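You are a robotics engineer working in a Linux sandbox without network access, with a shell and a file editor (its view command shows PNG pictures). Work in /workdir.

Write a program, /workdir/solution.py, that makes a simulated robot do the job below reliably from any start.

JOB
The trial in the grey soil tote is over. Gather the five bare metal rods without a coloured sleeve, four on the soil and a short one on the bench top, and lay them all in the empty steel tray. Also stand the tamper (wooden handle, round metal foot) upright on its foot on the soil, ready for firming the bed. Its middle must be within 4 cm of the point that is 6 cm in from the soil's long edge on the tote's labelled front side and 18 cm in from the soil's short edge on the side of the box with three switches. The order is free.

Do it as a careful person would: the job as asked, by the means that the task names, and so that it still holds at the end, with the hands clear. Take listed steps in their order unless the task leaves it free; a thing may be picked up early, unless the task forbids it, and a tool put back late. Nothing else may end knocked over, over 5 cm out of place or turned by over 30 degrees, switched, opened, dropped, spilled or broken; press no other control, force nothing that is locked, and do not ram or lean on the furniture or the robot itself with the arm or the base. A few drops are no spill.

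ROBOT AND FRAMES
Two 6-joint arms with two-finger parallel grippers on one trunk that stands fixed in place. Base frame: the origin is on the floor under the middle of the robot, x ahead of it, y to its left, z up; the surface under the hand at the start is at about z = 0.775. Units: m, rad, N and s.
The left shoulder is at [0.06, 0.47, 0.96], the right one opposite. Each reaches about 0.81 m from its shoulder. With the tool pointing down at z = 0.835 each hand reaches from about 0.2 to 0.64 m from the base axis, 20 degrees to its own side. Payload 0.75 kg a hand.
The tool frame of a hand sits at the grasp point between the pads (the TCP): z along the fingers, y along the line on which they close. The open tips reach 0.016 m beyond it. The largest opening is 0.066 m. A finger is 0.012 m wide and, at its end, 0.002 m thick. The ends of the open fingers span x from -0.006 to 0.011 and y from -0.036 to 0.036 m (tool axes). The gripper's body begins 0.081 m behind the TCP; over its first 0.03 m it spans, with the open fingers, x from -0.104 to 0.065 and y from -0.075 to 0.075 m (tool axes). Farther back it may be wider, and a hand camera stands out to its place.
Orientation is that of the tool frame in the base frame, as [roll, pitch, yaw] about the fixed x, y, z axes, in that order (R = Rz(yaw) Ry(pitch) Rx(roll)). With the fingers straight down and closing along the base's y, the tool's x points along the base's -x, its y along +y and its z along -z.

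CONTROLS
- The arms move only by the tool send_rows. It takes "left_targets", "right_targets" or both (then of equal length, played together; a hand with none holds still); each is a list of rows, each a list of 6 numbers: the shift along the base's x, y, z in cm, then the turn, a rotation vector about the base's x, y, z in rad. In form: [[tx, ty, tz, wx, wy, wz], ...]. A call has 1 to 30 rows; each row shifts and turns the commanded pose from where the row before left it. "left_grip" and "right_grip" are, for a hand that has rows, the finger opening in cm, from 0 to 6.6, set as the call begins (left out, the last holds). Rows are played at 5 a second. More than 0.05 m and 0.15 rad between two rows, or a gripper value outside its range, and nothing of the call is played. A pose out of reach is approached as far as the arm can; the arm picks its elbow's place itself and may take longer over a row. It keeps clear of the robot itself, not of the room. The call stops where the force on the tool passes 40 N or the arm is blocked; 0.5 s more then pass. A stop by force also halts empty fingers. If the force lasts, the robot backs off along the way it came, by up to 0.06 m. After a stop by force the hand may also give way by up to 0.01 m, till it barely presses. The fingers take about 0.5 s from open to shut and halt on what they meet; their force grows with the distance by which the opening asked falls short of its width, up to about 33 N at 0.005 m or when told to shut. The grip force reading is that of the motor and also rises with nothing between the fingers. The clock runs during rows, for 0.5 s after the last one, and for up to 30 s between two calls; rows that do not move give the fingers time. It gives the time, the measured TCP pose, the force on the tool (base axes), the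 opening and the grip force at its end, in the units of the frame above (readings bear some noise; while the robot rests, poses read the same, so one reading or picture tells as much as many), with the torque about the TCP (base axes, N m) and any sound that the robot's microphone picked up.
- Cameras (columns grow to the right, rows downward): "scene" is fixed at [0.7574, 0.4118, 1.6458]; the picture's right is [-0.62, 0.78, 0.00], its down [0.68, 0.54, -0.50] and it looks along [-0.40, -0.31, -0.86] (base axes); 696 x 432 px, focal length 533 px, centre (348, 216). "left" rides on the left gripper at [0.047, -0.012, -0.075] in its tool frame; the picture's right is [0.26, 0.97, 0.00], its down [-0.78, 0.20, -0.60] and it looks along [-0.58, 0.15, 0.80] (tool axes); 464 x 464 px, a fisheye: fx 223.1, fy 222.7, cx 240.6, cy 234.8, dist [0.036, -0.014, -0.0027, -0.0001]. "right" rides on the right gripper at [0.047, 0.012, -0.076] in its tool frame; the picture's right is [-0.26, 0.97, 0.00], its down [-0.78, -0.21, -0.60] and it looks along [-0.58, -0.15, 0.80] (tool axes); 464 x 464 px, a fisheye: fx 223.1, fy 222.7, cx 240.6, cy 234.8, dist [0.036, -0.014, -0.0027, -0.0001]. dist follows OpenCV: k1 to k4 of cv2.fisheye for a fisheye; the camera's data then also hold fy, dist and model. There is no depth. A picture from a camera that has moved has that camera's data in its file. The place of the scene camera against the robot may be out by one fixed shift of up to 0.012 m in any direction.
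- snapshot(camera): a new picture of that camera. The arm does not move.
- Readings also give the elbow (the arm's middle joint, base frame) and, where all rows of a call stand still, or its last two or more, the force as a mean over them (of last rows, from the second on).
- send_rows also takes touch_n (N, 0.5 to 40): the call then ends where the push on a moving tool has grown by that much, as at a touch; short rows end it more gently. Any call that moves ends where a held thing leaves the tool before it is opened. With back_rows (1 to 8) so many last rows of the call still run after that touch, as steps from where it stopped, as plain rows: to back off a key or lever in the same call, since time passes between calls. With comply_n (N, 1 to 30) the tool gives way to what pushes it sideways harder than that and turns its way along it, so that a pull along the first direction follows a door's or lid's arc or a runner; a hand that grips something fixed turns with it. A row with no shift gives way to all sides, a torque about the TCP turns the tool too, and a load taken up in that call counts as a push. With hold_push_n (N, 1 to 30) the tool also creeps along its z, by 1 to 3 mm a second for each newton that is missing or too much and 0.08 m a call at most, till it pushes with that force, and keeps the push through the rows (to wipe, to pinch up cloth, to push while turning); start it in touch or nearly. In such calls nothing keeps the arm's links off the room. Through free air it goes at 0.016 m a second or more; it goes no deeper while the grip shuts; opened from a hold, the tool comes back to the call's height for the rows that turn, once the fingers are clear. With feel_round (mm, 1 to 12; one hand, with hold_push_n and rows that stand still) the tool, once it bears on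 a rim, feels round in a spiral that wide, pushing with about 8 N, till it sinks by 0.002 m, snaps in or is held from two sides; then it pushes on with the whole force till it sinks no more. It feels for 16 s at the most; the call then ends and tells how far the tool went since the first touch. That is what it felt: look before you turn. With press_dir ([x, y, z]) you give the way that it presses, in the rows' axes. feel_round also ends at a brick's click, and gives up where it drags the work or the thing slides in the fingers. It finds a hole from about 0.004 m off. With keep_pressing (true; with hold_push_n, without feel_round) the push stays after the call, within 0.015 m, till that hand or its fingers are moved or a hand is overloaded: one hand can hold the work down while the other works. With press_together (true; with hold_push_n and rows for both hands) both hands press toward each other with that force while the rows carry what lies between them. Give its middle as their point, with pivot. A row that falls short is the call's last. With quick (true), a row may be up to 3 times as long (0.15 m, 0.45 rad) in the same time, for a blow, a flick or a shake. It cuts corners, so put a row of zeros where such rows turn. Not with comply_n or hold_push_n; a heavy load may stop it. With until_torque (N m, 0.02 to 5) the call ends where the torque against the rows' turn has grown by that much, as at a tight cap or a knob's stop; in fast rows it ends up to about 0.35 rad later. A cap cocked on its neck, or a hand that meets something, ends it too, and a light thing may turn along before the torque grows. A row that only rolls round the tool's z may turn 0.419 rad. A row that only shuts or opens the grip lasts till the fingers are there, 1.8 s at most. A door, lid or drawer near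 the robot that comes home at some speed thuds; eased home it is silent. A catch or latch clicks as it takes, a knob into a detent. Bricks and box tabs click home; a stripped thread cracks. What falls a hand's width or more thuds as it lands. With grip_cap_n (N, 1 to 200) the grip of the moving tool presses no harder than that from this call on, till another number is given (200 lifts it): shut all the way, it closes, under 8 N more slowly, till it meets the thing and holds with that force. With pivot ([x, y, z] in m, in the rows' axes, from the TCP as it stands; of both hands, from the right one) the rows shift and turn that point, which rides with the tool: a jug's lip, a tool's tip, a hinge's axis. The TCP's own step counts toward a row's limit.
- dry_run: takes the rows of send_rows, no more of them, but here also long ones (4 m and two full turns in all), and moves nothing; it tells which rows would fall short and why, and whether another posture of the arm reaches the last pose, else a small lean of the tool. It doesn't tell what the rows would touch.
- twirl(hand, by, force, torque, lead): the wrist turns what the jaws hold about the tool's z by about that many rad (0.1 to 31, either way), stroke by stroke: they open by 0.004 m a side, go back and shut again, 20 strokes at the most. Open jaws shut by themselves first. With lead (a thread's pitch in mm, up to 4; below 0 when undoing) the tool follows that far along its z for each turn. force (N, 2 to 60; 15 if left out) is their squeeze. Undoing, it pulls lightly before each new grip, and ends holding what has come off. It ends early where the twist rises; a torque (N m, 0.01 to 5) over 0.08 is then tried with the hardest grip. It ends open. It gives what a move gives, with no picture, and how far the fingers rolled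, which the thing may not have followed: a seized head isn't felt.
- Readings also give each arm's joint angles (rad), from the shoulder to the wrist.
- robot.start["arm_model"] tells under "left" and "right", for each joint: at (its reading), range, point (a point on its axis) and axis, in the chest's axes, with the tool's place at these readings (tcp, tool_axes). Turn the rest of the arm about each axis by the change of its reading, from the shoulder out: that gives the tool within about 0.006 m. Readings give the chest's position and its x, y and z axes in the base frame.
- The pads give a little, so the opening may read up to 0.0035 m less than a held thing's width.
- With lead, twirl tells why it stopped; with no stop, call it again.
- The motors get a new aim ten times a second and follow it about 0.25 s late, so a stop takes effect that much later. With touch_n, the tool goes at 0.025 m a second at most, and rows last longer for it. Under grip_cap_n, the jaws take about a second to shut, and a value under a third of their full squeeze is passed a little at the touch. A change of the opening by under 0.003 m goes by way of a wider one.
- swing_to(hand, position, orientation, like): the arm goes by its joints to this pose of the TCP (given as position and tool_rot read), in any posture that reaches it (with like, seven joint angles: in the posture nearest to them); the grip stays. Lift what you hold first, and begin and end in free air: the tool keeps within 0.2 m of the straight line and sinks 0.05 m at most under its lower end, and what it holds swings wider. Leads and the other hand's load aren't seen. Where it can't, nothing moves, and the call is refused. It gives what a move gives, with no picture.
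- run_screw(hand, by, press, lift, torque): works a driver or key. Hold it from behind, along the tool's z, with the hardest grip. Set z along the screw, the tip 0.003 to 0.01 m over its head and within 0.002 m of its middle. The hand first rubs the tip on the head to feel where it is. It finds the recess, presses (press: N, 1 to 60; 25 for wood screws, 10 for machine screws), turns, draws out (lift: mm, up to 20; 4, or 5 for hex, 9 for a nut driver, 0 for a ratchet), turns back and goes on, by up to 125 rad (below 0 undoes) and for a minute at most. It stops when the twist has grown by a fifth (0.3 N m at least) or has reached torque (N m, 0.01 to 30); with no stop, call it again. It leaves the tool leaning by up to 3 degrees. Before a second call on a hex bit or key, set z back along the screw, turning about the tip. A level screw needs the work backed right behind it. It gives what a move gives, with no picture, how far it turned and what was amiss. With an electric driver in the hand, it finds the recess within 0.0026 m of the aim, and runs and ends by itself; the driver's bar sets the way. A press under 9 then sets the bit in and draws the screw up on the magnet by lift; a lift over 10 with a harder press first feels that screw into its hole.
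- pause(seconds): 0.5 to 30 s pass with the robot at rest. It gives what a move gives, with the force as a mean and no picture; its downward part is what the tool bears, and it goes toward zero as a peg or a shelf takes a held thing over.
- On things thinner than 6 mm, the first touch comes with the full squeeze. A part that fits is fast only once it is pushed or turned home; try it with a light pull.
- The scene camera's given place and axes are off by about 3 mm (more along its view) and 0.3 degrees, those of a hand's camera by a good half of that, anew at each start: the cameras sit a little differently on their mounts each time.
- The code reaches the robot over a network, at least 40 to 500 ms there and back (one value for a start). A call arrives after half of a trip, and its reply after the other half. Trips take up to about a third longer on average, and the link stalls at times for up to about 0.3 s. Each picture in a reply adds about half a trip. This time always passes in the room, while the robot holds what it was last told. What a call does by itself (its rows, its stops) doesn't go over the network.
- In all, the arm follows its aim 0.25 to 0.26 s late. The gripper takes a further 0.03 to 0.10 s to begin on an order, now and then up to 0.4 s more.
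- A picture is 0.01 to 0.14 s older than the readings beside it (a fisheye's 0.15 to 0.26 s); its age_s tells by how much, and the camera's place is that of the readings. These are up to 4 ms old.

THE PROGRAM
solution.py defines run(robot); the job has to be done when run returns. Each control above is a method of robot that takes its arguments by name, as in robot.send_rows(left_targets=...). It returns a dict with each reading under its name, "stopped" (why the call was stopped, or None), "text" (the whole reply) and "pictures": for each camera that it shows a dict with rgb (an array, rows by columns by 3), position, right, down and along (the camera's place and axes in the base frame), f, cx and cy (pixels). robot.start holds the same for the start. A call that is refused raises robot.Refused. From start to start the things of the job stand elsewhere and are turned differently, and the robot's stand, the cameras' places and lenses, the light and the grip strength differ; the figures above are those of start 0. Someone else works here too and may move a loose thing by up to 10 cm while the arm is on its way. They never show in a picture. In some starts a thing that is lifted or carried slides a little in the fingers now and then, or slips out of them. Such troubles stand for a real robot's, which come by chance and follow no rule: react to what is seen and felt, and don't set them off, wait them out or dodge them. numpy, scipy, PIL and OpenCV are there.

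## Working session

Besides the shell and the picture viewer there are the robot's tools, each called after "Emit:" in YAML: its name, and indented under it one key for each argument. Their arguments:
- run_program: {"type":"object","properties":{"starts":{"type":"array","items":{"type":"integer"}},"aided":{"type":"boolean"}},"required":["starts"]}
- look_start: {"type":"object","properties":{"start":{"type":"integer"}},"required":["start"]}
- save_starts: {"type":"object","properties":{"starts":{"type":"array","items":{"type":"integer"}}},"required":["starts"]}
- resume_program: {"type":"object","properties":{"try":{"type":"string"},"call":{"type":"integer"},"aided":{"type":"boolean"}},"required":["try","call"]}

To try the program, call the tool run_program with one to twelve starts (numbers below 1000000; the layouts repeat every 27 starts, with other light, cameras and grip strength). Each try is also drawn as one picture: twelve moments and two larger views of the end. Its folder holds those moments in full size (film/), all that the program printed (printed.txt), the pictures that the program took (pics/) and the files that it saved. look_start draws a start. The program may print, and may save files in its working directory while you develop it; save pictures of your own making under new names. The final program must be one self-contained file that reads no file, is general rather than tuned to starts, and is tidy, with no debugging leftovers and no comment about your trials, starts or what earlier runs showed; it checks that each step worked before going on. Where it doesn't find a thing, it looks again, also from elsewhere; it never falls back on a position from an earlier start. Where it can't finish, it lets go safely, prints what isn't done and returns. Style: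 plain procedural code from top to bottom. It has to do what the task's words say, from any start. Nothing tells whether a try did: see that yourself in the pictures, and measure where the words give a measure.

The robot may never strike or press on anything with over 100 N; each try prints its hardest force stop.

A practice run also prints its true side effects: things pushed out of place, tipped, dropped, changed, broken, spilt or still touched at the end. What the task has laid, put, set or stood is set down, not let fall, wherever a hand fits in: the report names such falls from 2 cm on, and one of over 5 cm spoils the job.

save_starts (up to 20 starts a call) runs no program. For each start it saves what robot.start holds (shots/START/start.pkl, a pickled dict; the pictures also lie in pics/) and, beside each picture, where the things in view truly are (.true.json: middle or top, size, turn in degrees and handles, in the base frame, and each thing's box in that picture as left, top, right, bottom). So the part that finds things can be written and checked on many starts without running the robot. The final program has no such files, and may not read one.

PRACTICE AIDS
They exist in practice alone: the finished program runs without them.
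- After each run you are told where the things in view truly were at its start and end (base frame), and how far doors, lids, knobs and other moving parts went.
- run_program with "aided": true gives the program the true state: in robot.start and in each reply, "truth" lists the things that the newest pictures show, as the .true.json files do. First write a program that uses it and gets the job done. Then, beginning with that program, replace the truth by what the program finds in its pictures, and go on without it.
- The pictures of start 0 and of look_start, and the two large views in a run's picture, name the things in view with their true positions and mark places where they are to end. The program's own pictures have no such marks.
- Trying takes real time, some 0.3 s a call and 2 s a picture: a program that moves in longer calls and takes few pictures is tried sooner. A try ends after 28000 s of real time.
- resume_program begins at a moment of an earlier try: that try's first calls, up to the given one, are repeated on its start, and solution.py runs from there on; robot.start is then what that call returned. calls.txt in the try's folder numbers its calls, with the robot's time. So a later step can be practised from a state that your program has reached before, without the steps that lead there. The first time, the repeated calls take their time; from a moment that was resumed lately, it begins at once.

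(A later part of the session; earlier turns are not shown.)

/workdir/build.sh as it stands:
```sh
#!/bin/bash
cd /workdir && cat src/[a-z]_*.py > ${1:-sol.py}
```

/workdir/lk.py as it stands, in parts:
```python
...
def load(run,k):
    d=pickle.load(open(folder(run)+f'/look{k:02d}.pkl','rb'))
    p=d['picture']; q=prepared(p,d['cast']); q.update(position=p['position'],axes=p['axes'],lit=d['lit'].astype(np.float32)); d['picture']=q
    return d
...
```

```bash
cd /workdir && cat lk.py tr.py montage.py t_plan.py t_tamper.py t_traydata.py t_trayview.py t4.py; ls runs; ls runs/011_start16; cat runs/011_start16/calls.txt | head -80
```

```text
import pickle,glob,cv2,numpy as np,time,json
exec(open('/workdir/sol.py').read())
np.set_printoptions(suppress=True,linewidth=200,precision=3)
def folder(run): return '/workdir/runs/'+(run if isinstance(run,str) else glob.glob(f'/workdir/runs/{run:03d}_*')[0].split('/')[-1])
def load(run,k):
    d=pickle.load(open(folder(run)+f'/look{k:02d}.pkl','rb'))
    p=d['picture']; q=prepared(p,d['cast']); q.update(position=p['position'],axes=p['axes'],lit=d['lit'].astype(np.float32)); d['picture']=q
    return d
def looks(run): return sorted(int(f.split('look')[-1][:-4]) for f in glob.glob(folder(run)+'/look*.pkl'))
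def scene_files(run): return sorted(glob.glob(folder(run)+'/pics/*_scene.png'))
def scene_pic(run,n=1,cast=None):
    f=scene_files(run)[n]
    j=json.load(open(f[:-3]+'json')); j['rgb']=cv2.imread(f)[...,::-1].copy()
    return prepared(j,cast or colour_cast(j))
import json,pickle
def truth(i):
    T={}
    for c in ['scene','left','right']:
        for t in json.load(open(f'/workdir/shots/{i}/pics/000_{c}.true.json'))['things']:
            T[t['name']+('_top' if 'top' in t else '')]=t
    return T
def start(i): return pickle.load(open(f'/workdir/shots/{i}/start.pkl','rb'))
import sys,cv2,numpy as np
def montage(ims,cols):
    h=max(i.shape[0] for i in ims);w=max(i.shape[1] for i in ims)
    rows=(len(ims)+cols-1)//cols
    M=np.zeros((rows*h,cols*w,3),np.uint8)
    for k,i in enumerate(ims):
        M[k//cols*h:k//cols*h+i.shape[0],k%cols*w:k%cols*w+i.shape[1]]=i
    return M
if __name__=='__main__':
    out=sys.argv[1];cols=int(sys.argv[2]);sc=float(sys.argv[3])
    ims=[]
    for f in sys.argv[4:]:
        i=cv2.imread(f); i=cv2.resize(i,None,fx=sc,fy=sc,interpolation=cv2.INTER_AREA if sc<1 else cv2.INTER_CUBIC)
        cv2.putText(i,f.replace('shots/','').replace('/pics','')[-26:],(3,14),0,0.45,(0,255,0),1)
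        ims.append(i)
    cv2.imwrite(out,montage(ims,cols))
import importlib,sys,time
import numpy as np
from tr import *
exec(open('sol.py').read())
np.set_printoptions(suppress=True,linewidth=200,precision=3)
for i in map(int,sys.argv[1:]):
    T=truth(i)
    b=np.array(T['bottom metal rod']['centre'])
    tote=np.array([b[0]+0.114,b[1]-0.013,0])
    arm=dict(side='left',offset=np.zeros(3),twist=np.eye(3),load=[])
    world=dict(tote=tote,tray=np.r_[T['steel tray']['centre'][:2],np.radians(T['steel tray']['yaw'])],tamper=dict(foot=np.r_[T['soil tamper']['centre'][:2],BENCH],axis=UP),in_tray=[])
    print('start',i)
    for n,L in (('top',.128),('thick',.129),('long',.146),('bottom',.136),('tamper',0),('short',.112)):
        t0=time.time()
        if n=='tamper':
            goal=np.r_[tote[:2]+[-.135,.115],SOIL]
            g,c=plan_tamper_grasp(arm,world,goal); world['tamper']=None
            s,c2=plan_standing(arm,world,goal,g[5]); world['tamper']=dict(foot=goal,axis=UP)
            print('  tamper',g,'%.2f L%.3f'%(c,posture(arm,g)[0]),'|',s,'%.2f L%.3f'%(c2,posture(arm,s)[0])); continue
        t=T[n+' metal rod']
        rod=dict(place=np.r_[t['centre'][:2],np.radians(t['yaw']+90)],length=L,ground=SOIL if n!='short' else BENCH)
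        g,c=plan_rod_grasp(arm,world,rod)
        held=dict(length=L,pitch=g[5],shift=(g[:2]+(tool_axes(g)@PAD)[:2]-rod['place'][:2])@heading(g[3]))
        l,c2=plan_lay(arm,world,held)
        m=l[:2]+(tool_axes(l)@PAD)[:2]-held['shift']*heading(l[3])
        world['in_tray'].append(dict(place=np.r_[m,l[3]],length=L))
        print('  %-6s'%n,g,'%.2f L%.3f spin%.2f cr%.2f'%(c,posture(arm,g)[0],posture(arm,g)[3],crowding(g[None],world,.029)[0]),'|',l[3:],to_local(m,world['tray']),'%.2f ease %.1f cr%.2f st%.2f'%(c2,abs(g[5])-abs(l[5]),crowding(l[None],world,.029)[0],strain(arm,l)),'%.1fs'%(time.time()-t0))
from lk import *
from tr import *
import sys
def areas(tote): return {SOIL:(tote[:2],(0.2,0.29)),BENCH:(to_world(np.array([-0.4,0.]),tote),(0.25,0.5))}
def show(tag,pic,tote,true):
    t0=time.time()
    f=[find_tamper(pic,tote,g,*a) for g,a in areas(tote).items()]
    b=max(f,key=lambda t:t['quality']); o=min(t['quality'] for t in f)
    mid=b['foot']+0.0675*b['axis']
    print(tag,'lying' if b['lying'] else 'stand','q%.2f other %.2f'%(b['quality'],o),'err',np.round(mid*1000-true[:3]).astype(int),'dir %.0f'%np.degrees(np.arctan2(b['axis'][1],b['axis'][0])) if b['lying'] else '','true',true[3:],'%.1fs'%(time.time()-t0))
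if __name__=='__main__':
  for run in sys.argv[1:]:
    ks=looks(run); d=load(run,ks[-1]); tote=d['world']['tote']
    show(run+' scene first',scene_pic(run,1),tote,load(run,ks[0])['truth']['soil tamper'])
    show(run+' scene last ',scene_pic(run,-1),tote,d['truth']['soil tamper'])
    for k in ks[-9:]:
        d=load(run,k)
        if not any(r>0.015 for c,r in d['load']): show('     look%d %s'%(k,'' if d['ok'] else 'NL'),d['picture'],tote,d['truth']['soil tamper'])
from lk import *
import os
out=[]
for run in sorted(os.listdir('runs')):
    if run[:3] < '010': continue
    for k in looks(run):
        d=pickle.load(open(f'runs/{run}/look{k:02d}.pkl','rb'))
        if not d['ok'] or d['pose'][2]<0.955 or abs(d['pose'][5]+0.1)>0.12 or d['world']['tray'] is None: continue
        if np.linalg.norm(d['pose'][:2]-d['world']['tray'][:2])>0.15: continue
        d=load(run,k); w=d['world']
        tray,q=find_tray(d['picture'],w['tote'],w['tray'])
        T=d['truth']; off=tray[:2]-T['steel tray'][:2]/1000
        rods=[np.r_[v[:2]/1000+off,np.radians(v[3]+90),v[2]/1000] for n,v in T.items() if 'metal rod' in n and v[2]<830 and outside(v[:2]/1000+off,tray,TRAY_RIM)<0]
        out.append(dict(run=run,k=k,tray=tray,q=q,rods=rods,loaded=bool(d['load'])))
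pickle.dump(out,open('v/traydata.pkl','wb')); print(len(out))
from lk import *
from montage import montage
D=pickle.load(open('v/traydata.pkl','rb'))
def tray_img(p,tray,step=0.001):
    xs,ys=np.arange(-0.165,0.165,step),np.arange(-0.115,0.115,step)
    loc=np.stack(np.meshgrid(xs,ys,indexing='xy'),-1)
    pts=np.concatenate([to_world(loc,tray),np.full(loc.shape[:2]+(1,),TRAY_FLOOR+0.011)],-1)
    return sample(p['rgb'],project(p,pts))[...,::-1].copy()
if __name__=='__main__':
    seen=set(); ims=[]
    for e in D[::-1]:
        if e['run'] in seen or len(e['rods'])<3: continue
        seen.add(e['run']); im=tray_img(load(e['run'],e['k'])['picture'],e['tray'])
        cv2.putText(im,e['run'][4:]+' %d'%e['k'],(3,12),0,0.4,(0,255,0),1); ims.append(im)
    cv2.imwrite('v/trays.png',montage(ims,4))
from t_tamper import *
from montage import montage
def draw(pic,t):
    im=np.hstack([pic['rgb'][...,::-1],np.dstack([255*pic['wood'],128*(1-pic['brown'])*pic['lit'],255*pic['wood']]).astype(np.uint8)]).copy()
    for c,r in tamper_balls(t): cv2.circle(im,tuple(int(v) for v in project(pic,c)),1,(0,255,0),-1)
    return cv2.resize(im,(760,int(760*im.shape[0]/im.shape[1])),interpolation=cv2.INTER_AREA)
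ims=[]
for run,k in (('011_start16',None),('011_start10',None),('011_start8',10),('011_start10',16),('011_start14',11),('011_start16',25)):
    d=load(run,k or 1); tote=d['world']['tote']; pic=d['picture'] if k else scene_pic(run,-1)
    t=max([find_tamper(pic,tote,g,*a) for g,a in areas(tote).items()],key=lambda t:t['quality'])
    ims.append(draw(pic,t))
cv2.imwrite('v/tam.png',montage(ims,2))
003_start0
004_start2
005_start2
006_start2
007_start0
008_start0
008_start2
009_start2
010_start1
010_start4
010_start5
011_start10
011_start11
011_start12
011_start13
011_start14
011_start15
011_start16
011_start3
011_start6
011_start7
011_start8
011_start9
calls.txt
film
film.png
look01.pkl
look02.pkl
look03.pkl
look04.pkl
look05.pkl
look06.pkl
look07.pkl
look08.pkl
look09.pkl
look10.pkl
look11.pkl
look12.pkl
look13.pkl
look14.pkl
look15.pkl
look16.pkl
look17.pkl
look18.pkl
look19.pkl
look20.pkl
look21.pkl
look22.pkl
look23.pkl
look24.pkl
look25.pkl
look26.pkl
look27.pkl
pics
printed.txt
solution.py
1 3.6 s send_rows
2 5.8 s send_rows
3 5.8 s snapshot
4 7.4 s snapshot
5 15.6 s send_rows
6 15.7 s snapshot
7 20.9 s send_rows
8 20.9 s snapshot
9 23.6 s send_rows
10 24.7 s send_rows
11 26.1 s send_rows
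12 27.2 s send_rows
13 29.0 s send_rows
14 30.6 s send_rows
15 31.7 s send_rows
16 35.3 s send_rows
17 36.5 s send_rows
18 36.5 s snapshot
19 39.3 s send_rows
20 39.3 s snapshot
21 43.3 s send_rows
22 44.6 s send_rows
23 45.6 s send_rows
24 49.1 s send_rows
25 50.3 s send_rows
26 52.0 s send_rows
27 53.0 s send_rows
28 55.2 s send_rows
29 55.2 s snapshot
30 60.2 s send_rows
31 60.2 s snapshot
32 62.7 s send_rows
33 63.9 s send_rows
34 64.8 s send_rows
35 66.2 s send_rows
36 67.3 s send_rows
37 69.1 s send_rows
38 70.7 s send_rows
39 71.9 s send_rows
40 75.4 s send_rows
41 76.8 s send_rows
42 76.9 s snapshot
43 79.3 s send_rows
44 79.4 s snapshot
45 83.0 s send_rows
46 84.4 s send_rows
47 85.3 s send_rows
48 88.9 s send_rows
49 90.8 s send_rows
50 92.0 s send_rows
51 93.7 s send_rows
52 94.7 s send_rows
53 96.7 s send_rows
54 96.7 s snapshot
55 105.3 s send_rows
56 105.3 s snapshot
57 107.9 s send_rows
58 109.0 s send_rows
59 110.4 s send_rows
60 111.3 s send_rows
61 112.5 s send_rows
62 114.2 s send_rows
63 116.4 s send_rows
64 117.5 s send_rows
65 124.1 s send_rows
66 126.0 s send_rows
67 127.2 s send_rows
68 127.2 s snapshot
69 129.9 s send_rows
70 134.1 s send_rows
71 136.0 s send_rows
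72 137.2 s send_rows
73 138.9 s send_rows
74 140.1 s send_rows
75 142.1 s send_rows
76 142.1 s snapshot
77 150.5 s send_rows
78 150.6 s snapshot
79 153.3 s send_rows
80 154.4 s send_rows
```

View /workdir/start0/pics/000_scene.png

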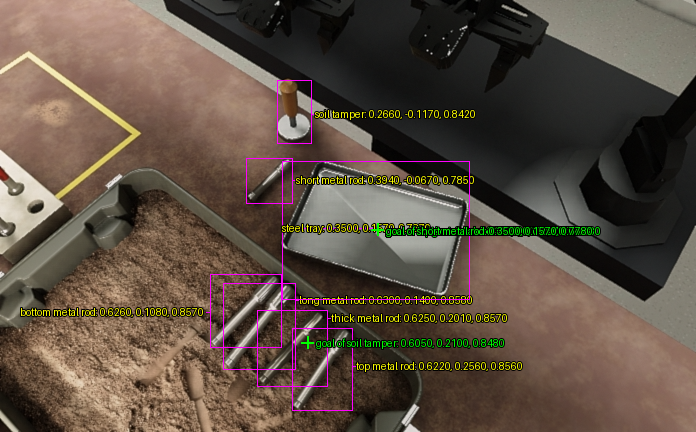

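```bash
cd /workdir && grep -v "^ *rod (" runs/011_start16/printed.txt | cut -c1-200 | sed -n 1,175p
```

```text
          TRUE top metal rod [622. 255. 856. -87.  87.]
          TRUE thick metal rod [625. 201. 857. -92.  89.]
          TRUE long metal rod [630. 140. 858. -86.  90.]
          TRUE bottom metal rod [626. 107. 857. -91.  90.]
          TRUE short metal rod [394. -67. 785. -90.  90.]
          TRUE soil tamper [ 245. -101.  842. -175.    0.]
          TRUE steel tray [371. 259. 787. -90.   0.]
    3.6 r n15 [ 266.5 -549.3 1086.9] [-0.2  1.3 -0. ] L0.396 F [ -9   5 -10] g66.3   
    5.8 l n8 [ 270.7  583.  1081. ] [ 0.1 -1.  -0.6] L0.402 F [12  5  8] g65.8   
   tray [0.369 0.262 1.572] 0.96
   tamper [(array([0.673, 0.133, 0.848]), 0.09), (array([ 0.238, -0.106,  0.775]), 0.51)]
   15.6 l n13 [ 405.9  262.2 1030.4] [-0.1  0.9 -4.7] L0.498 F [-14  10  -8] g65.8   
          TRUE soil probe [610. 550. 785.   0.   0.]
      reg 122 127 [-1.4  6.2  3.3] [ 1.7  0.8 -3.5]
      look1 off [-1.6  6.   3.2] twist [-1.9  0.8  3.3] 
   tray [0.369 0.261 1.57 ] 0.67
   tamper [(array([0.298, 0.137, 0.775]), 0.07)]
   20.9 l n9 [621.7 254.1 958.5] [ 5.7 -7.7 16.2] L0.569 F [-23   8  -3] g65.8   
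          TRUE hand rake [843. 495. 796.   0.   0.]
      reg 108 117 [-0.3 -2.1 -4.4] [-0.1  0.2 -0.6]
      look2 off [-2.   3.1 -1.4] twist [-1.7  1.1  3.9] 
   again ['(620 256 4 L126 w10 s0.86 yy g0.848)']
   grasp [ 0.627  0.257  0.867  0.066 -0.     0.3  ] 0.12 (620 256 4 L126 w10 s0.90 yy g0.848)
   23.6 l n4 [630.1 258.  915.9] [ 3.8 -0.6 18.1] L0.567 F [ 4 -1  6] g28.9   
   24.7 l n3 [627.1 258.  890.6] [ 3.9  0.1 17.2] L0.562 F [ 5 -1  5] g28.9   
   26.1 l n4 [625.8 256.  863.2] [ 3.9  0.1 17.2] L0.557 F [-3  1  4] g28.9   
   down [-1.2 -0.9 -3.4  1.8  1.7  0.8] [ 2.7 -0.8]
   27.2 l n2 [625.7 256.9 862.6] [ 3.7  0.3 17.1] L0.557 F [-8  2  4] g14.6   
   29.0 l n6 [630.8 251.  917.5] [ 3.9  0.4 16.7] L0.577 F [-28  14  -5] g14.6   
          TRUE top metal rod [627. 249. 910. -88.  87.]
   lay [ 0.375  0.365  0.797 -0.001  0.15   0.199] 0.2
   30.6 l n4 [631.2 250.2 938.3] [ 3.7 -1.3 20.4] L0.569 F [ 30 -13   2] g14.6   
          TRUE top metal rod [627. 247. 930. -86.  90.]
   31.7 l n3 [630.9 250.3 960.1] [ 4.  -2.5 22.3] L0.568 F [20 -9 -1] g14.6   
          TRUE top metal rod [628. 247. 952. -85.  92.]
   35.3 l n15 [375.7 364.3 960.9] [-0.2  7.  13.8] L0.353 F [ 3 -3  5] g14.6   
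          TRUE top metal rod [372. 364. 954. -92.  87.]
   36.5 l n3 [373.7 364.5 930.3] [ 0.4  8.5 12.1] L0.343 F [2 1 6] g14.6   
          TRUE top metal rod [370. 365. 924. -92.  85.]
      look3 off [-2.   3.1 -1.4] twist [-1.7  1.1  3.9] NOT LOCATED
   tray check [-0.006  0.004  0.02 ] 0.14
   39.3 l n8 [ 408.1  263.5 1024.5] [ 0.   0.3 -6.4] L0.498 F [-15   9  -8] g14.6   
          TRUE top metal rod [ 402.  262. 1020. -101.   66.]
      reg 103 104 [-0.2  1.9  4. ] [ 0.3 -0.5  0.5]
      look4 off [-1.7  5.8  3. ] twist [-2.   0.6  3.3] 
   tray [0.37  0.261 1.565] 0.5
   43.3 l n10 [374.2 370.2 874.9] [-0.7 17.6 16. ] L0.317 F [12 -6 -3] g14.6   
          TRUE top metal rod [373. 370. 863. -91.  90.]
   44.6 l n4 [379.1 366.4 839.1] [ 0.2 16.4 18.7] L0.305 F [ 2 -1  6] g14.6   
          TRUE top metal rod [378. 366. 827. -89.  93.]
   45.6 l n2 [376.3 367.7 828.7] [-0.6 17.  17.1] L0.304 F [ 1 -1  6] g14.6   
          TRUE top metal rod [375. 368. 817. -90.  92.]
   49.1 l n15 [377.9 367.6 800.9] [-0.8 17.1 17.6] L0.301 F [ 0 -1 11] g14.6 HP  
          TRUE top metal rod [377. 368. 790. -93.  89.]
   down [ 1.7 -1.2  1.6 -7.8 -2.2  8. ]
   50.3 l n2 [379.2 371.  803.5] [-0.3 17.4 17.8] L0.301 F [-4  6 16] g35.0   
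          TRUE top metal rod [378. 362. 789. -93.  88.]
          TRUE steel tray [372. 253. 787. -90.   0.]
   52.0 l n6 [370.7 372.2 865.2] [-1.  18.3 15. ] L0.314 F [ -1   2 -11] g36.7   
          TRUE top metal rod [376. 376. 789. -93.  88.]
   53.0 l n2 [371.  371.8 881.1] [-0.9 18.3 15. ] L0.319 F [  0   1 -10] g36.7   
   55.2 l n8 [ 412.1  256.7 1039.6] [-0.4 -0.5 -4. ] L0.504 F [-16   9  -8] g65.5   
      reg 140 140 [-0.5  0.2 -0.3] [-0. -0. -0.]
      look5 off [-2.2  5.9  2.7] twist [-2.   0.6  3.4] 
   tray [0.368 0.255 1.585] 0.76
   tamper [(array([0.294, 0.38 , 0.775]), 0.07)]
   60.2 l n9 [626.5 203.7 957.6] [ -0.9 -10.8  21.9] L0.571 F [-25  10  -4] g65.5   
      reg 136 152 [-0.6 -3.  -4.9] [ 0.2  0.  -0.7]
      look6 off [-2.7  2.2 -2.3] twist [-1.9  0.8  4. ] 
   again ['(626 202 -2 L132 w9 s0.74 yy g0.848)']
   grasp [ 0.629  0.202  0.868 -0.036 -0.09   0.35 ] 0.35 (626 202 -2 L132 w9 s0.77 yy g0.848)
   62.7 l n4 [630.8 204.3 913.8] [-2.1 -5.3 20.5] L0.574 F [-9  4  2] g28.7   
   63.9 l n3 [630.3 201.1 894.4] [-1.9 -5.3 20.5] L0.571 F [ 3 -1  6] g28.7   
   64.8 l n2 [629.1 201.4 890.8] [-2.2 -5.1 20.1] L0.570 F [1 1 4] g28.7   
   66.2 l n4 [627.7 201.5 866.5] [-2.3 -5.  19.9] L0.565 F [ 5 -2  4] g28.7   
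   down [-1.1 -0.7 -1.3 -4.4  3.  -2.3] [-1.1 -0.7]
   67.3 l n2 [627.6 201.6 866.1] [-2.3 -5.  19.9] L0.565 F [-17   9   2] g16.7   
   69.1 l n6 [633.3 198.7 919.2] [-2.  -4.7 19.3] L0.585 F [-30  15  -6] g16.8   
          TRUE thick metal rod [631. 197. 910. -93.  88.]
   lay [0.369 0.319 0.798 0.014 0.15  0.248] 0.34
   70.7 l n4 [632.8 193.4 938.5] [-1.8 -9.8 22.9] L0.574 F [ 28 -14   0] g16.8   
          TRUE thick metal rod [631. 190. 929. -92.  92.]
   71.9 l n3 [634.5 197.1 961.3] [ -1.8 -10.5  24.8] L0.573 F [14 -8 -4] g16.8   
          TRUE thick metal rod [633. 194. 951. -91.  94.]
   75.4 l n15 [369.2 321.4 966.1] [ 0.5  7.3 17.1] L0.361 F [ 4 -1  4] g16.8   
          TRUE thick metal rod [368. 323. 959. -91.  87.]
   76.8 l n4 [369.7 319.2 930.3] [ 0.6  8.5 14.5] L0.354 F [ 1 -2  6] g16.8   
          TRUE thick metal rod [368. 321. 924. -92.  84.]
      look7 off [-2.7  2.2 -2.3] twist [-1.9  0.8  4. ] NOT LOCATED
   tray check [-0.012 -0.002  0.045] 0.18
   79.3 l n7 [ 406.4  256.1 1024.3] [ 0.6  0.5 -6. ] L0.500 F [-16   8  -8] g16.8   
          TRUE thick metal rod [ 401.  256. 1021.  -97.   63.]
      reg 101 103 [0.5 2.9 5. ] [ 0.2 -0.2  0.6]
      look8 off [-2.1  5.8  2.9] twist [-2.   0.5  3.4] 
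   tray [0.369 0.255 1.572] 0.51
   83.0 l n9 [371.9 320.8 871.8] [-0.   8.9 12.8] L0.338 F [12 -7 -4] g16.8   
          TRUE thick metal rod [370. 319. 861. -94.  82.]
   84.4 l n4 [372.4 316.6 837. ] [ 0.5  7.9 15.9] L0.321 F [2 0 7] g16.8   
          TRUE thick metal rod [371. 315. 825. -92.  85.]
   85.3 l n2 [368.5 318.2 826.4] [-0.4  8.7 14.1] L0.321 F [-7  4  2] g16.8   
          TRUE thick metal rod [367. 317. 815. -94.  83.]
   88.9 l n15 [372.1 317.3 801.8] [-0.4  8.6 14.6] L0.319 F [ 0 -2 12] g16.7 HP  
          TRUE thick metal rod [370. 316. 790. -92.  88.]
   90.8 l n7 [372.2 317.4 801.7] [-0.3  8.4 14.6] L0.319 F [ 0  1 11] g16.7 HP  
   down [ 1.  -1.5  3.9 -6.8 -2.6  7. ]
   92.0 l n2 [373.4 319.  802.5] [-0.2  8.7 14.9] L0.319 F [ 1  1 14] g37.6   
          TRUE thick metal rod [371. 307. 790. -93.  88.]
          TRUE steel tray [372. 248. 787. -90.   0.]
   93.7 l n6 [364.9 321.9 865.9] [-0.5  9.9 12.6] L0.332 F [  0   1 -11] g38.6   
          TRUE thick metal rod [369. 323. 791. -93.  88.]
   94.7 l n2 [365.5 321.  879.7] [-0.4  9.8 12.6] L0.337 F [  1   0 -11] g38.6   
   96.7 l n7 [ 411.2  251.9 1041.5] [-0.2 -0.8 -4.4] L0.508 F [-17   8  -8] g65.8   
      reg 141 148 [-0.2 -0.3 -0.2] [0.1 0.  0. ]
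      look9 off [-2.3  5.6  2.7] twist [-2.   0.5  3.3] 
   tray [0.368 0.25  1.578] 0.74
   tamper [(array([0.294, 0.375, 0.775]), 0.07)]
  105.3 l n28 [617.3 140.6 953.3] [-175.4   10.3  -32.8] L0.576 F [-23  18  -4] g65.8   
      reg 278 309 [ 4.1 -7.8 -0.9] [3.4 1.1 1. ]
      look10 off [0.5 2.9 0.3] twist [ 1.5 -0.   4.3] 
   again ['(631 140 4 L148 w11 s0.88 ny g0.848)']
   grasp [ 0.621  0.139  0.865 -3.064  0.09  -0.55 ] 0.55 (629 139 4 L151 w11 s0.88 ny g0.848)
  107.9 l n4 [621.1 136.8 915.6] [-175.9    5.5  -31.8] L0.570 F [ 5 -2  6] g29.1   
  109.0 l n3 [620.9 138.8 889. ] [-175.7    5.   -31.8] L0.565 F [-3  2  3] g29.1   
  110.4 l n4 [622.8 138.6 865. ] [-175.5    4.9  -31.8] L0.563 F [ 3 -2  8] g28.7   
  111.3 l n2 [623.  141.5 860.8] [-175.2    5.1  -31.5] L0.562 F [ 8 -5  6] g28.3   
   down [ 1.8  2.4 -3.9  5.9 -1.8 -0.4] [2.  2.3]
  112.5 l n2 [622.7 140.8 859. ] [-175.6    5.3  -31.6] L0.561 F [ 13 -10   8] g15.1   
  114.2 l n6 [625.  138.3 902.1] [-175.5    4.5  -30. ] L0.576 F [-18  13  -5] g15.1   
          TRUE long metal rod [632. 138. 899. -87.  89.]
   lay [ 0.374  0.27   0.794  0.007  0.    -0.452] 0.57
  116.4 l n7 [628.5 136.2 969.4] [-175.    11.4  -34.1] L0.574 F [ 8 -6 -7] g15.1   
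          TRUE long metal rod [636. 135. 966. -85.  93.]
  117.5 l n3 [627.1 136.9 996.9] [-175.7   13.4  -36. ] L0.572 F [ 29 -20   4] g15.1   
          TRUE long metal rod [634. 135. 994. -86.  95.]
  124.1 l n37 [ 395.3  261.1 1012.2] [-12.   -2.6 -26.2] L0.532 F [ 21 -11   1] g15.1   
          TRUE long metal rod [ 390.  261. 1012.   76.   86.]
  126.0 l n37 [370.9 272.3 956.8] [  0.2   2.8 -29.4] L0.492 F [ 6 -4  4] g15.1   
          TRUE long metal rod [366. 272. 957.  88.  89.]
  127.2 l n3 [374.2 270.8 922.9] [  0.3   0.2 -26.1] L0.474 F [ 7 -4  3] g15.1   
          TRUE long metal rod [369. 270. 923.  88.  86.]
      reg 58 61 [-0.7 -0.2  3. ] [ 3.2  0.9 -0.4]
      look11 off [-1.5  7.6  4.1] twist [-1.6  0.7  3.2] 
   tray check [-0.     0.001  0.008] 0.41
  129.9 l n7 [374.6 270.1 830.2] [  0.5  -0.2 -25.1] L0.449 F [ 3 -3  4] g15.1   
          TRUE long metal rod [371. 265. 826.  88.  84.]
  134.1 l n18 [374.7 270.  797.9] [  0.8  -0.3 -25.1] L0.446 F [ 6 -2 11] g15.1 HP  
          TRUE long metal rod [371. 265. 794.  88.  85.]
  136.0 l n7 [374.7 270.  797.9] [  0.8  -0.3 -25.1] L0.446 F [ 5 -2 12] g15.1 HP  
   down [ 0.9 -0.3  3.7  7.7 -5.9 13.5]
  137.2 l n2 [374.  267.2 798.3] [  0.9  -0.7 -25.1] L0.446 F [ 8 -5 11] g36.5   
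          TRUE long metal rod [371. 272. 790.  89.  88.]
          TRUE steel tray [370. 252. 787. -90.   0.]
  138.9 l n6 [368.  272.5 857.8] [  0.4   0.7 -27.5] L0.453 F [ -1  -1 -10] g37.4   
  140.1 l n3 [369.  272.7 886.9] [  0.3   0.8 -27.5] L0.459 F [ 0 -1 -9] g37.4   
  142.1 l n7 [ 416.5  247.5 1029.7] [ 0.3  0.1 -5.8] L0.512 F [ 0  1 -8] g65.8   
      reg 139 140 [-0.1 -2.1 -1.6] [ 0.4 -0.1 -0.2]
      look12 off [-1.3  5.9  2.6] twist [-2.   0.6  3.4] 
   tray [0.368 0.255 1.582] 0.76
   tamper [(array([0.294, 0.38 , 0.775]), 0.08)]
  150.5 l n29 [616.2 110.8 967.2] [-180.    6.  -39.] L0.583 F [-20  17  -1] g65.8   
      reg 302 323 [ 3.1 -8.4 -1.6] [3.2 0.9 1.4]
      look13 off [ 0.9  2.7 -0.2] twist [ 1.5 -0.   4.3] 
   again ['(626 108 -2 L136 w11 s0.89 ny g0.848)']
   grasp [ 0.621  0.109  0.864 -3.173  0.09  -0.6  ] 0.69 (625 108 -2 L138 w11 s0.90 ny g0.848)
  153.3 l n5 [620.1 106.4 916.2] [-182.2    5.7  -35. ] L0.573 F [ 2 -2  6] g29.0   
  154.4 l n3 [621.2 107.9 888.3] [-181.7    5.2  -34.3] L0.571 F [ 2 -3  5] g29.0   
  155.8 l n4 [620.4 109.8 862. ] [-181.7    5.2  -34.4] L0.565 F [ 4 -4  6] g29.0   
   down [-0.6  1.  -2.5  0.6 -0.  -1. ] [3.4 1. ]
  156.9 l n2 [620.5 110.  861.7] [-181.7    5.2  -34.4] L0.565 F [-10   6   5] g14.3   
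  158.7 l n6 [626.8 109.2 912.2] [-181.7    4.6  -33.7] L0.581 F [-25  17  -3] g14.3   
          TRUE bottom metal rod [633. 108. 907. -92.  89.]
   lay [ 0.373  0.22   0.794  0.012  0.    -0.501] 0.7
  160.9 l n7 [630.8 107.2 975.7] [-181.2   14.5  -37.4] L0.576 F [ 24 -18   2] g14.3   
          TRUE bottom metal rod [637. 104. 969. -94.  93.]
  162.1 l n3 [ 629.2  109.  1003.9] [-181.4   16.4  -39.5] L0.574 F [ 29 -20   3] g14.3   
```

View /workdir/runs/011_start16/film.png

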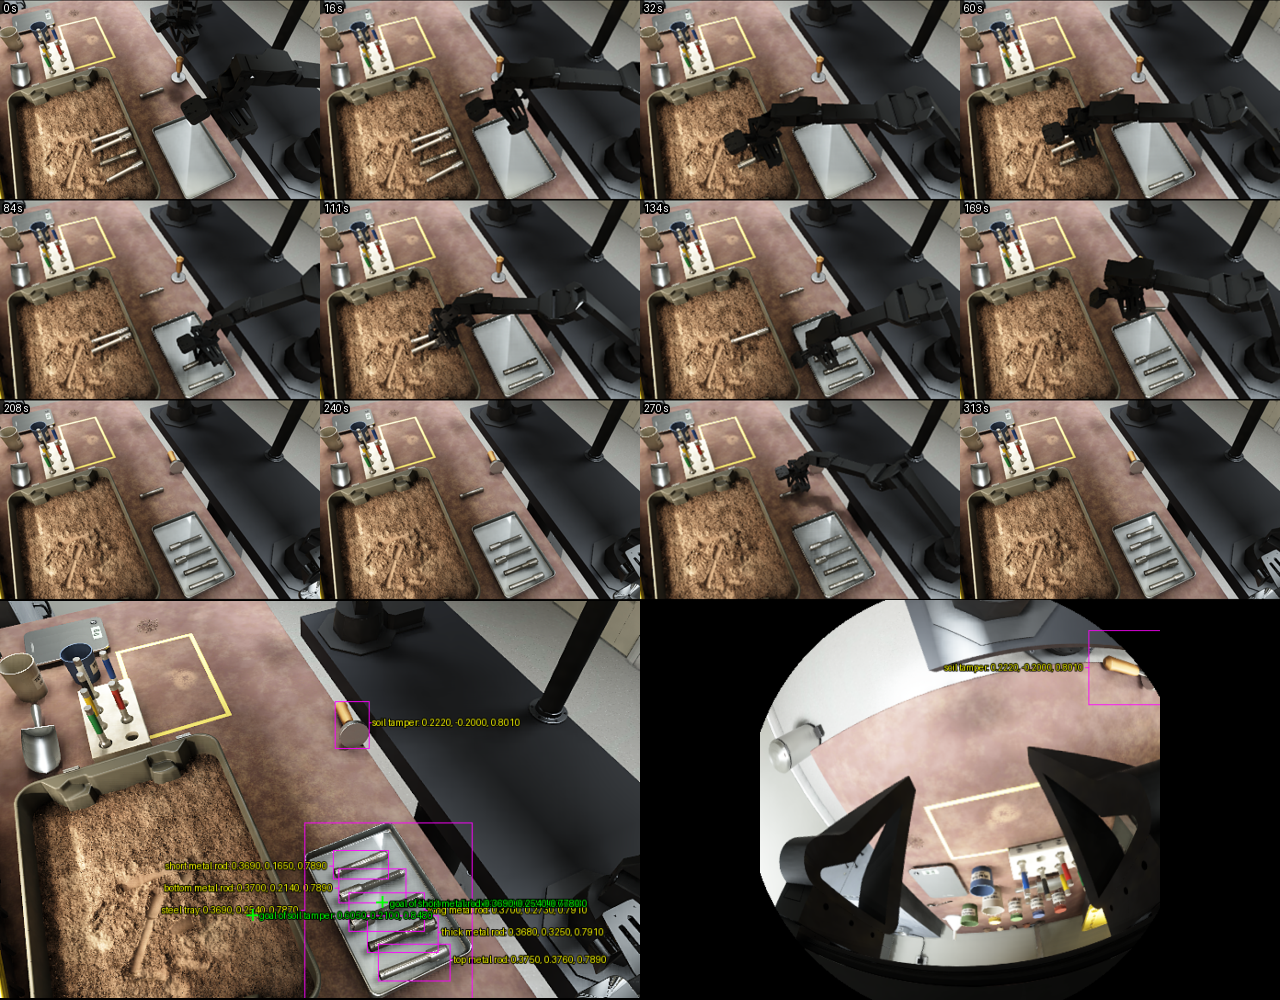

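```bash
cd /workdir && for r in 011_start16 011_start14 010_start4; do echo == $r; grep -n -B22 -A8 "slipped" runs/$r/printed.txt | cut -c1-220; done
```

```text
== 011_start16
203-  182.9 l n8 [374.7 218.2 800. ] [  0.5  -0.3 -28.7] L0.481 F [ 0  2 13] g14.3 HP  
204-   down [ 2.  -1.9  6.1 -2.3 -5.4  0.5]
205-  184.1 l n2 [375.4 217.9 797.7] [  0.7  -0.3 -28.5] L0.481 F [ 3 -2  7] g36.2   
206-  185.8 l n6 [369.2 221.6 857.6] [  0.6   1.  -30.8] L0.486 F [-1  0 -9] g36.2   
207-  187.2 l n4 [371.7 220.2 902.1] [  0.6   1.1 -30.7] L0.497 F [ 0  0 -9] g36.2   
208-  189.0 l n6 [ 411.4  251.6 1032.7] [-0.1  0.1 -6.1] L0.509 F [ 1 -1 -6] g65.9   
209-      reg 136 139 [-1.3 -1.5 -1.1] [ 0.1  0.2 -0.3]
210-      look15 off [-2.4  5.8  2.4] twist [-1.9  0.7  3.5] 
211-   tray [0.368 0.255 1.58 ] 0.7
212-   tamper [(array([0.294, 0.38 , 0.775]), 0.07)]
213-   rod (405 -69 -0 L88 w9 s0.90 ny g0.775)
214-  194.1 l n13 [233.6 -83.2 972.5] [-73.4  -1.3  33.9] L0.504 F [ 2 -2  7] g65.9   
215-  195.0 l n2 [232.  -82.2 950.3] [-73.1   0.   30.9] L0.505 F [-5 20 -3] g65.9   
216-      reg 101 111 [ 5.  -0.4 -5.3] [ 0.9  0.5 -1. ]
217-      look16 off [ 1.   5.5 -4.2] twist [-1.3  1.7  4.2] 
218-   tamper again [ 0.243 -0.102  0.775] 0.55
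219-  197.8 l n6 [ 244.5 -106.7  874.3] [-72.5   0.1  31.6] L0.508 F [-3 11  3] g65.9   
220-  199.1 l n2 [ 243.6 -106.9  873.7] [-72.9  -0.2  31.6] L0.508 F [-5 14  2] g27.7   
221-  200.9 l n6 [ 242.6 -103.3  899. ] [-72.8   0.   28.3] L0.520 F [  0  -1 -11] g27.7   
222-          TRUE soil tamper [ 242.  -96.  869. -175.    3.]
223-  203.3 l n10 [ 245.5 -113.  1027.4] [-72.6   0.2  30.5] L0.564 F [  3 -11   6] g0.0  stopped in row 9 (left hand): the held thing left the tool; the commanded pose is now the measured one 
224-          TRUE soil tamper [ 222. -200.  801.  166.   99.]
225:The load slipped out of the fingers.
226-  208.3 l n22 [ 268.2  579.8 1088.6] [-0.3 -0.1  1.1] L0.402 F [ -9  -6 -10] g65.9   
227-   tray [0.368 0.255 1.58 ] 0.96
228-   tamper [(array([ 0.882, -0.017,  0.848]), 0.05), (array([ 0.25 , -0.169,  0.775]), 0.1)]
229-   rod (390 -68 0 L112 w11 s0.92 yy g0.775)
230-  213.0 l n13 [ 409.3  258.1 1026.2] [ 0.1  0.7 -6. ] L0.501 F [-15  10  -7] g65.9   
231-      reg 137 140 [-2.3 -1.4  6.3] [ 0.9 -0.9  0.8]
232-      look17 off [-0.3  5.8  2.9] twist [-2.   0.8  3.4] 
233-   tray [0.368 0.254 1.582] 0.73
== 011_start14
213-  211.8 l n3 [ 271.4  582.  1085.4] [0.  0.5 0.7] L0.404 F [0 2 8] g65.6   
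214-   tray [0.392 0.193 0.09 ] 0.75
215-   tamper [(array([0.671, 0.335, 0.848]), 0.04), (array([ 0.308, -0.025,  0.775]), 0.68)]
216-   rod (394 -59 0 L114 w13 s0.97 yy g0.775)
217-  217.1 l n15 [ 401.3  155.9 1022.5] [-74.9  -0.5  -6.7] L0.554 F [-18  18 -10] g65.6   
218-      reg 127 135 [ 3.5  0.9 -4.1] [ 0.8 -0.5  0.5]
219-      look16 off [2.9 0.4 0.4] twist [-1.3 -1.2  0.9] 
220-   tray [0.391 0.193 0.08 ] 0.84
221-   tamper [(array([0.262, 0.255, 0.775]), 0.08)]
222-  221.7 l n8 [300.3  -6.9 949.3] [-63.2   0.6  30.8] L0.464 F [  6 -12   3] g65.6   
223-      reg 91 107 [-3.3 -0.1  4.8] [-0.6 -0.  -1. ]
224-      look17 off [-1.6 -1.   5.9] twist [-0.6 -1.7  1.6] 
225-   tamper again [ 0.311 -0.03   0.775] 0.77
226-  224.3 l n6 [308.9 -30.4 876.8] [-63.8  -0.   31.5] L0.467 F [-10  16   2] g65.6   
227-  225.3 l n2 [314.3 -33.9 873.1] [-63.2  -0.1  31.7] L0.471 F [-7 13  3] g65.6   
228-  227.0 l n2 [315.2 -35.9 873.3] [-63.3   0.1  32. ] L0.473 F [-2  3  3] g29.2   
229-          TRUE soil tamper [ 310.  -36.  843. -110.    0.]
230-  228.6 l n5 [313.3 -32.3 905.5] [-63.   -0.2  29. ] L0.485 F [ -1   2 -12] g29.2   
231-          TRUE soil tamper [ 308.  -32.  875. -109.    2.]
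232-  231.5 l n10 [ 318.   -41.  1063.5] [-63.    0.1  30.2] L0.550 F [-2  6 -3] g0.1  stopped in row 10 (left hand): the held thing left the tool; the commanded pose is now the measured one ['heard: thud']
233-          TRUE short metal rod [ 392. -255.  785.  -92.   90.]
234-          TRUE soil tamper [211. -15. 794. -90. 105.]
235:The load slipped out of the fingers.
236-  236.1 l n20 [ 266.1  578.5 1089.3] [ 0.  -0.4  0.8] L0.402 F [-9 -6 -9] g66.2   
237-          TRUE short metal rod [ 384. -452.  785.  -93.   90.]
238-   tray [0.392 0.193 0.088] 0.76
239-   tamper [(array([0.67 , 0.335, 0.848]), 0.04), (array([ 0.235, -0.034,  0.775]), 0.27)]
240-  241.2 l n15 [ 403.9  159.2 1026.3] [-74.5  -0.3  -5.7] L0.552 F [-17  18  -9] g66.2   
241-      reg 129 139 [ 4.   0.  -5.2] [ 0.7 -0.5  0.6]
242-      look18 off [3.4 0.3 0.5] twist [-1.2 -1.2  0.9] 
243-   tray [0.39  0.193 0.08 ] 0.84
== 010_start4
33-   down [-0.2 -0.8 -0.6 -6.4 -0.9  4.4] [-0.2 -0.7]
34-   30.6 l n2 [621.6 267.2 865.6] [ 3.7 -0.2 17.4] L0.558 F [ 5 -2  7] g14.6   
35-   32.4 l n6 [623.8 263.2 917.2] [ 4.   0.2 16.6] L0.577 F [-28  14  -6] g14.6   
36-          TRUE top metal rod [624. 248. 907. -88.  86.]
37-   lay [ 0.252  0.102  0.798 -1.391 -0.15   0.305] 0.16
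38-   34.0 l n4 [627.3 262.  941.7] [ 3.8 -1.4 20.5] L0.573 F [ 32 -14   4] g14.6   
39-          TRUE top metal rod [628. 248. 930. -86.  90.]
40-   35.2 l n3 [624.6 262.6 962.6] [ 3.7 -2.5 22.4] L0.569 F [ 31 -15   4] g14.6   
41-          TRUE top metal rod [626. 248. 951. -85.  92.]
42-   39.8 l n20 [252.8 102.8 958.3] [-79.3 -10.6  19.9] L0.414 F [ 4 -3  6] g14.6   
43-          TRUE top metal rod [ 255.   89.  949. -166.   96.]
44-   41.0 l n3 [250.8 102.5 928.2] [-79.9  -8.6  17.6] L0.407 F [0 3 3] g14.6   
45-          TRUE top metal rod [ 254.   90.  918. -168.   94.]
46-      look3 off [-3.9 21.5 -4. ] twist [2.6 3.2 3.7] NOT LOCATED
47-   tray check [-0.013  0.02  -0.015] 0.32
48-   43.8 l n8 [ 344.6   97.6 1025.2] [-80.1  -0.5  -6.1] L0.563 F [-15  22 -12] g14.6   
49-          TRUE top metal rod [ 348.   94. 1017.  178.   70.]
50-      reg 18 20 [ 0.4 -5.8  2.7] [-1.5  0.1 -1.6]
51-      look4 off [-4.8 13.1 -0.3] twist [2.9 1.7 5.3] 
52-   tray [0.349 0.125 0.183] 0.54
53-   46.2 l n10 [325.6  93.8 988.3] [-81.2  -2.5  -1.3] L0.525 F [-10  14  -5] g0.0  stopped in row 4 (left hand): the held thing left the tool; the commanded pose is now the measured one ['heard: thud']
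54-          TRUE top metal rod [309. 108. 789.  18.  88.]
55:The load slipped out of the fingers.
56-   50.2 l n17 [ 271.6  577.5 1085.3] [-0.2  0.3  0.2] L0.396 F [-8 -4 -8] g65.8   
57-          TRUE top metal rod [299. 105. 789.  18.  88.]
58-   tray [0.347 0.124 0.17 ] 0.5
59-   tamper [(array([0.67 , 0.181, 0.848]), 0.06), (array([ 0.252, -0.098,  0.775]), 0.71)]
60-   rod (628 148 5 L148 w15 s1.00 ny g0.848)
61-   rod (624 116 -1 L136 w13 s0.99 ny g0.848)
62-   rod (622 212 -3 L132 w12 s0.93 ny g0.848)
63-   rod (660 352 -13 L52 w17 s0.80 ny g0.848)
```

```bash
cd /workdir && ./build.sh && python3 t_trayview.py && python3 -c "
import pickle
D=pickle.load(open('v/traydata.pkl','rb')); print(len(D), sum(e['loaded'] for e in D), [sum(len(e['rods'])==n for e in D) for n in range(6)])"
```

```text
136 30 [29, 19, 18, 19, 30, 21]
```

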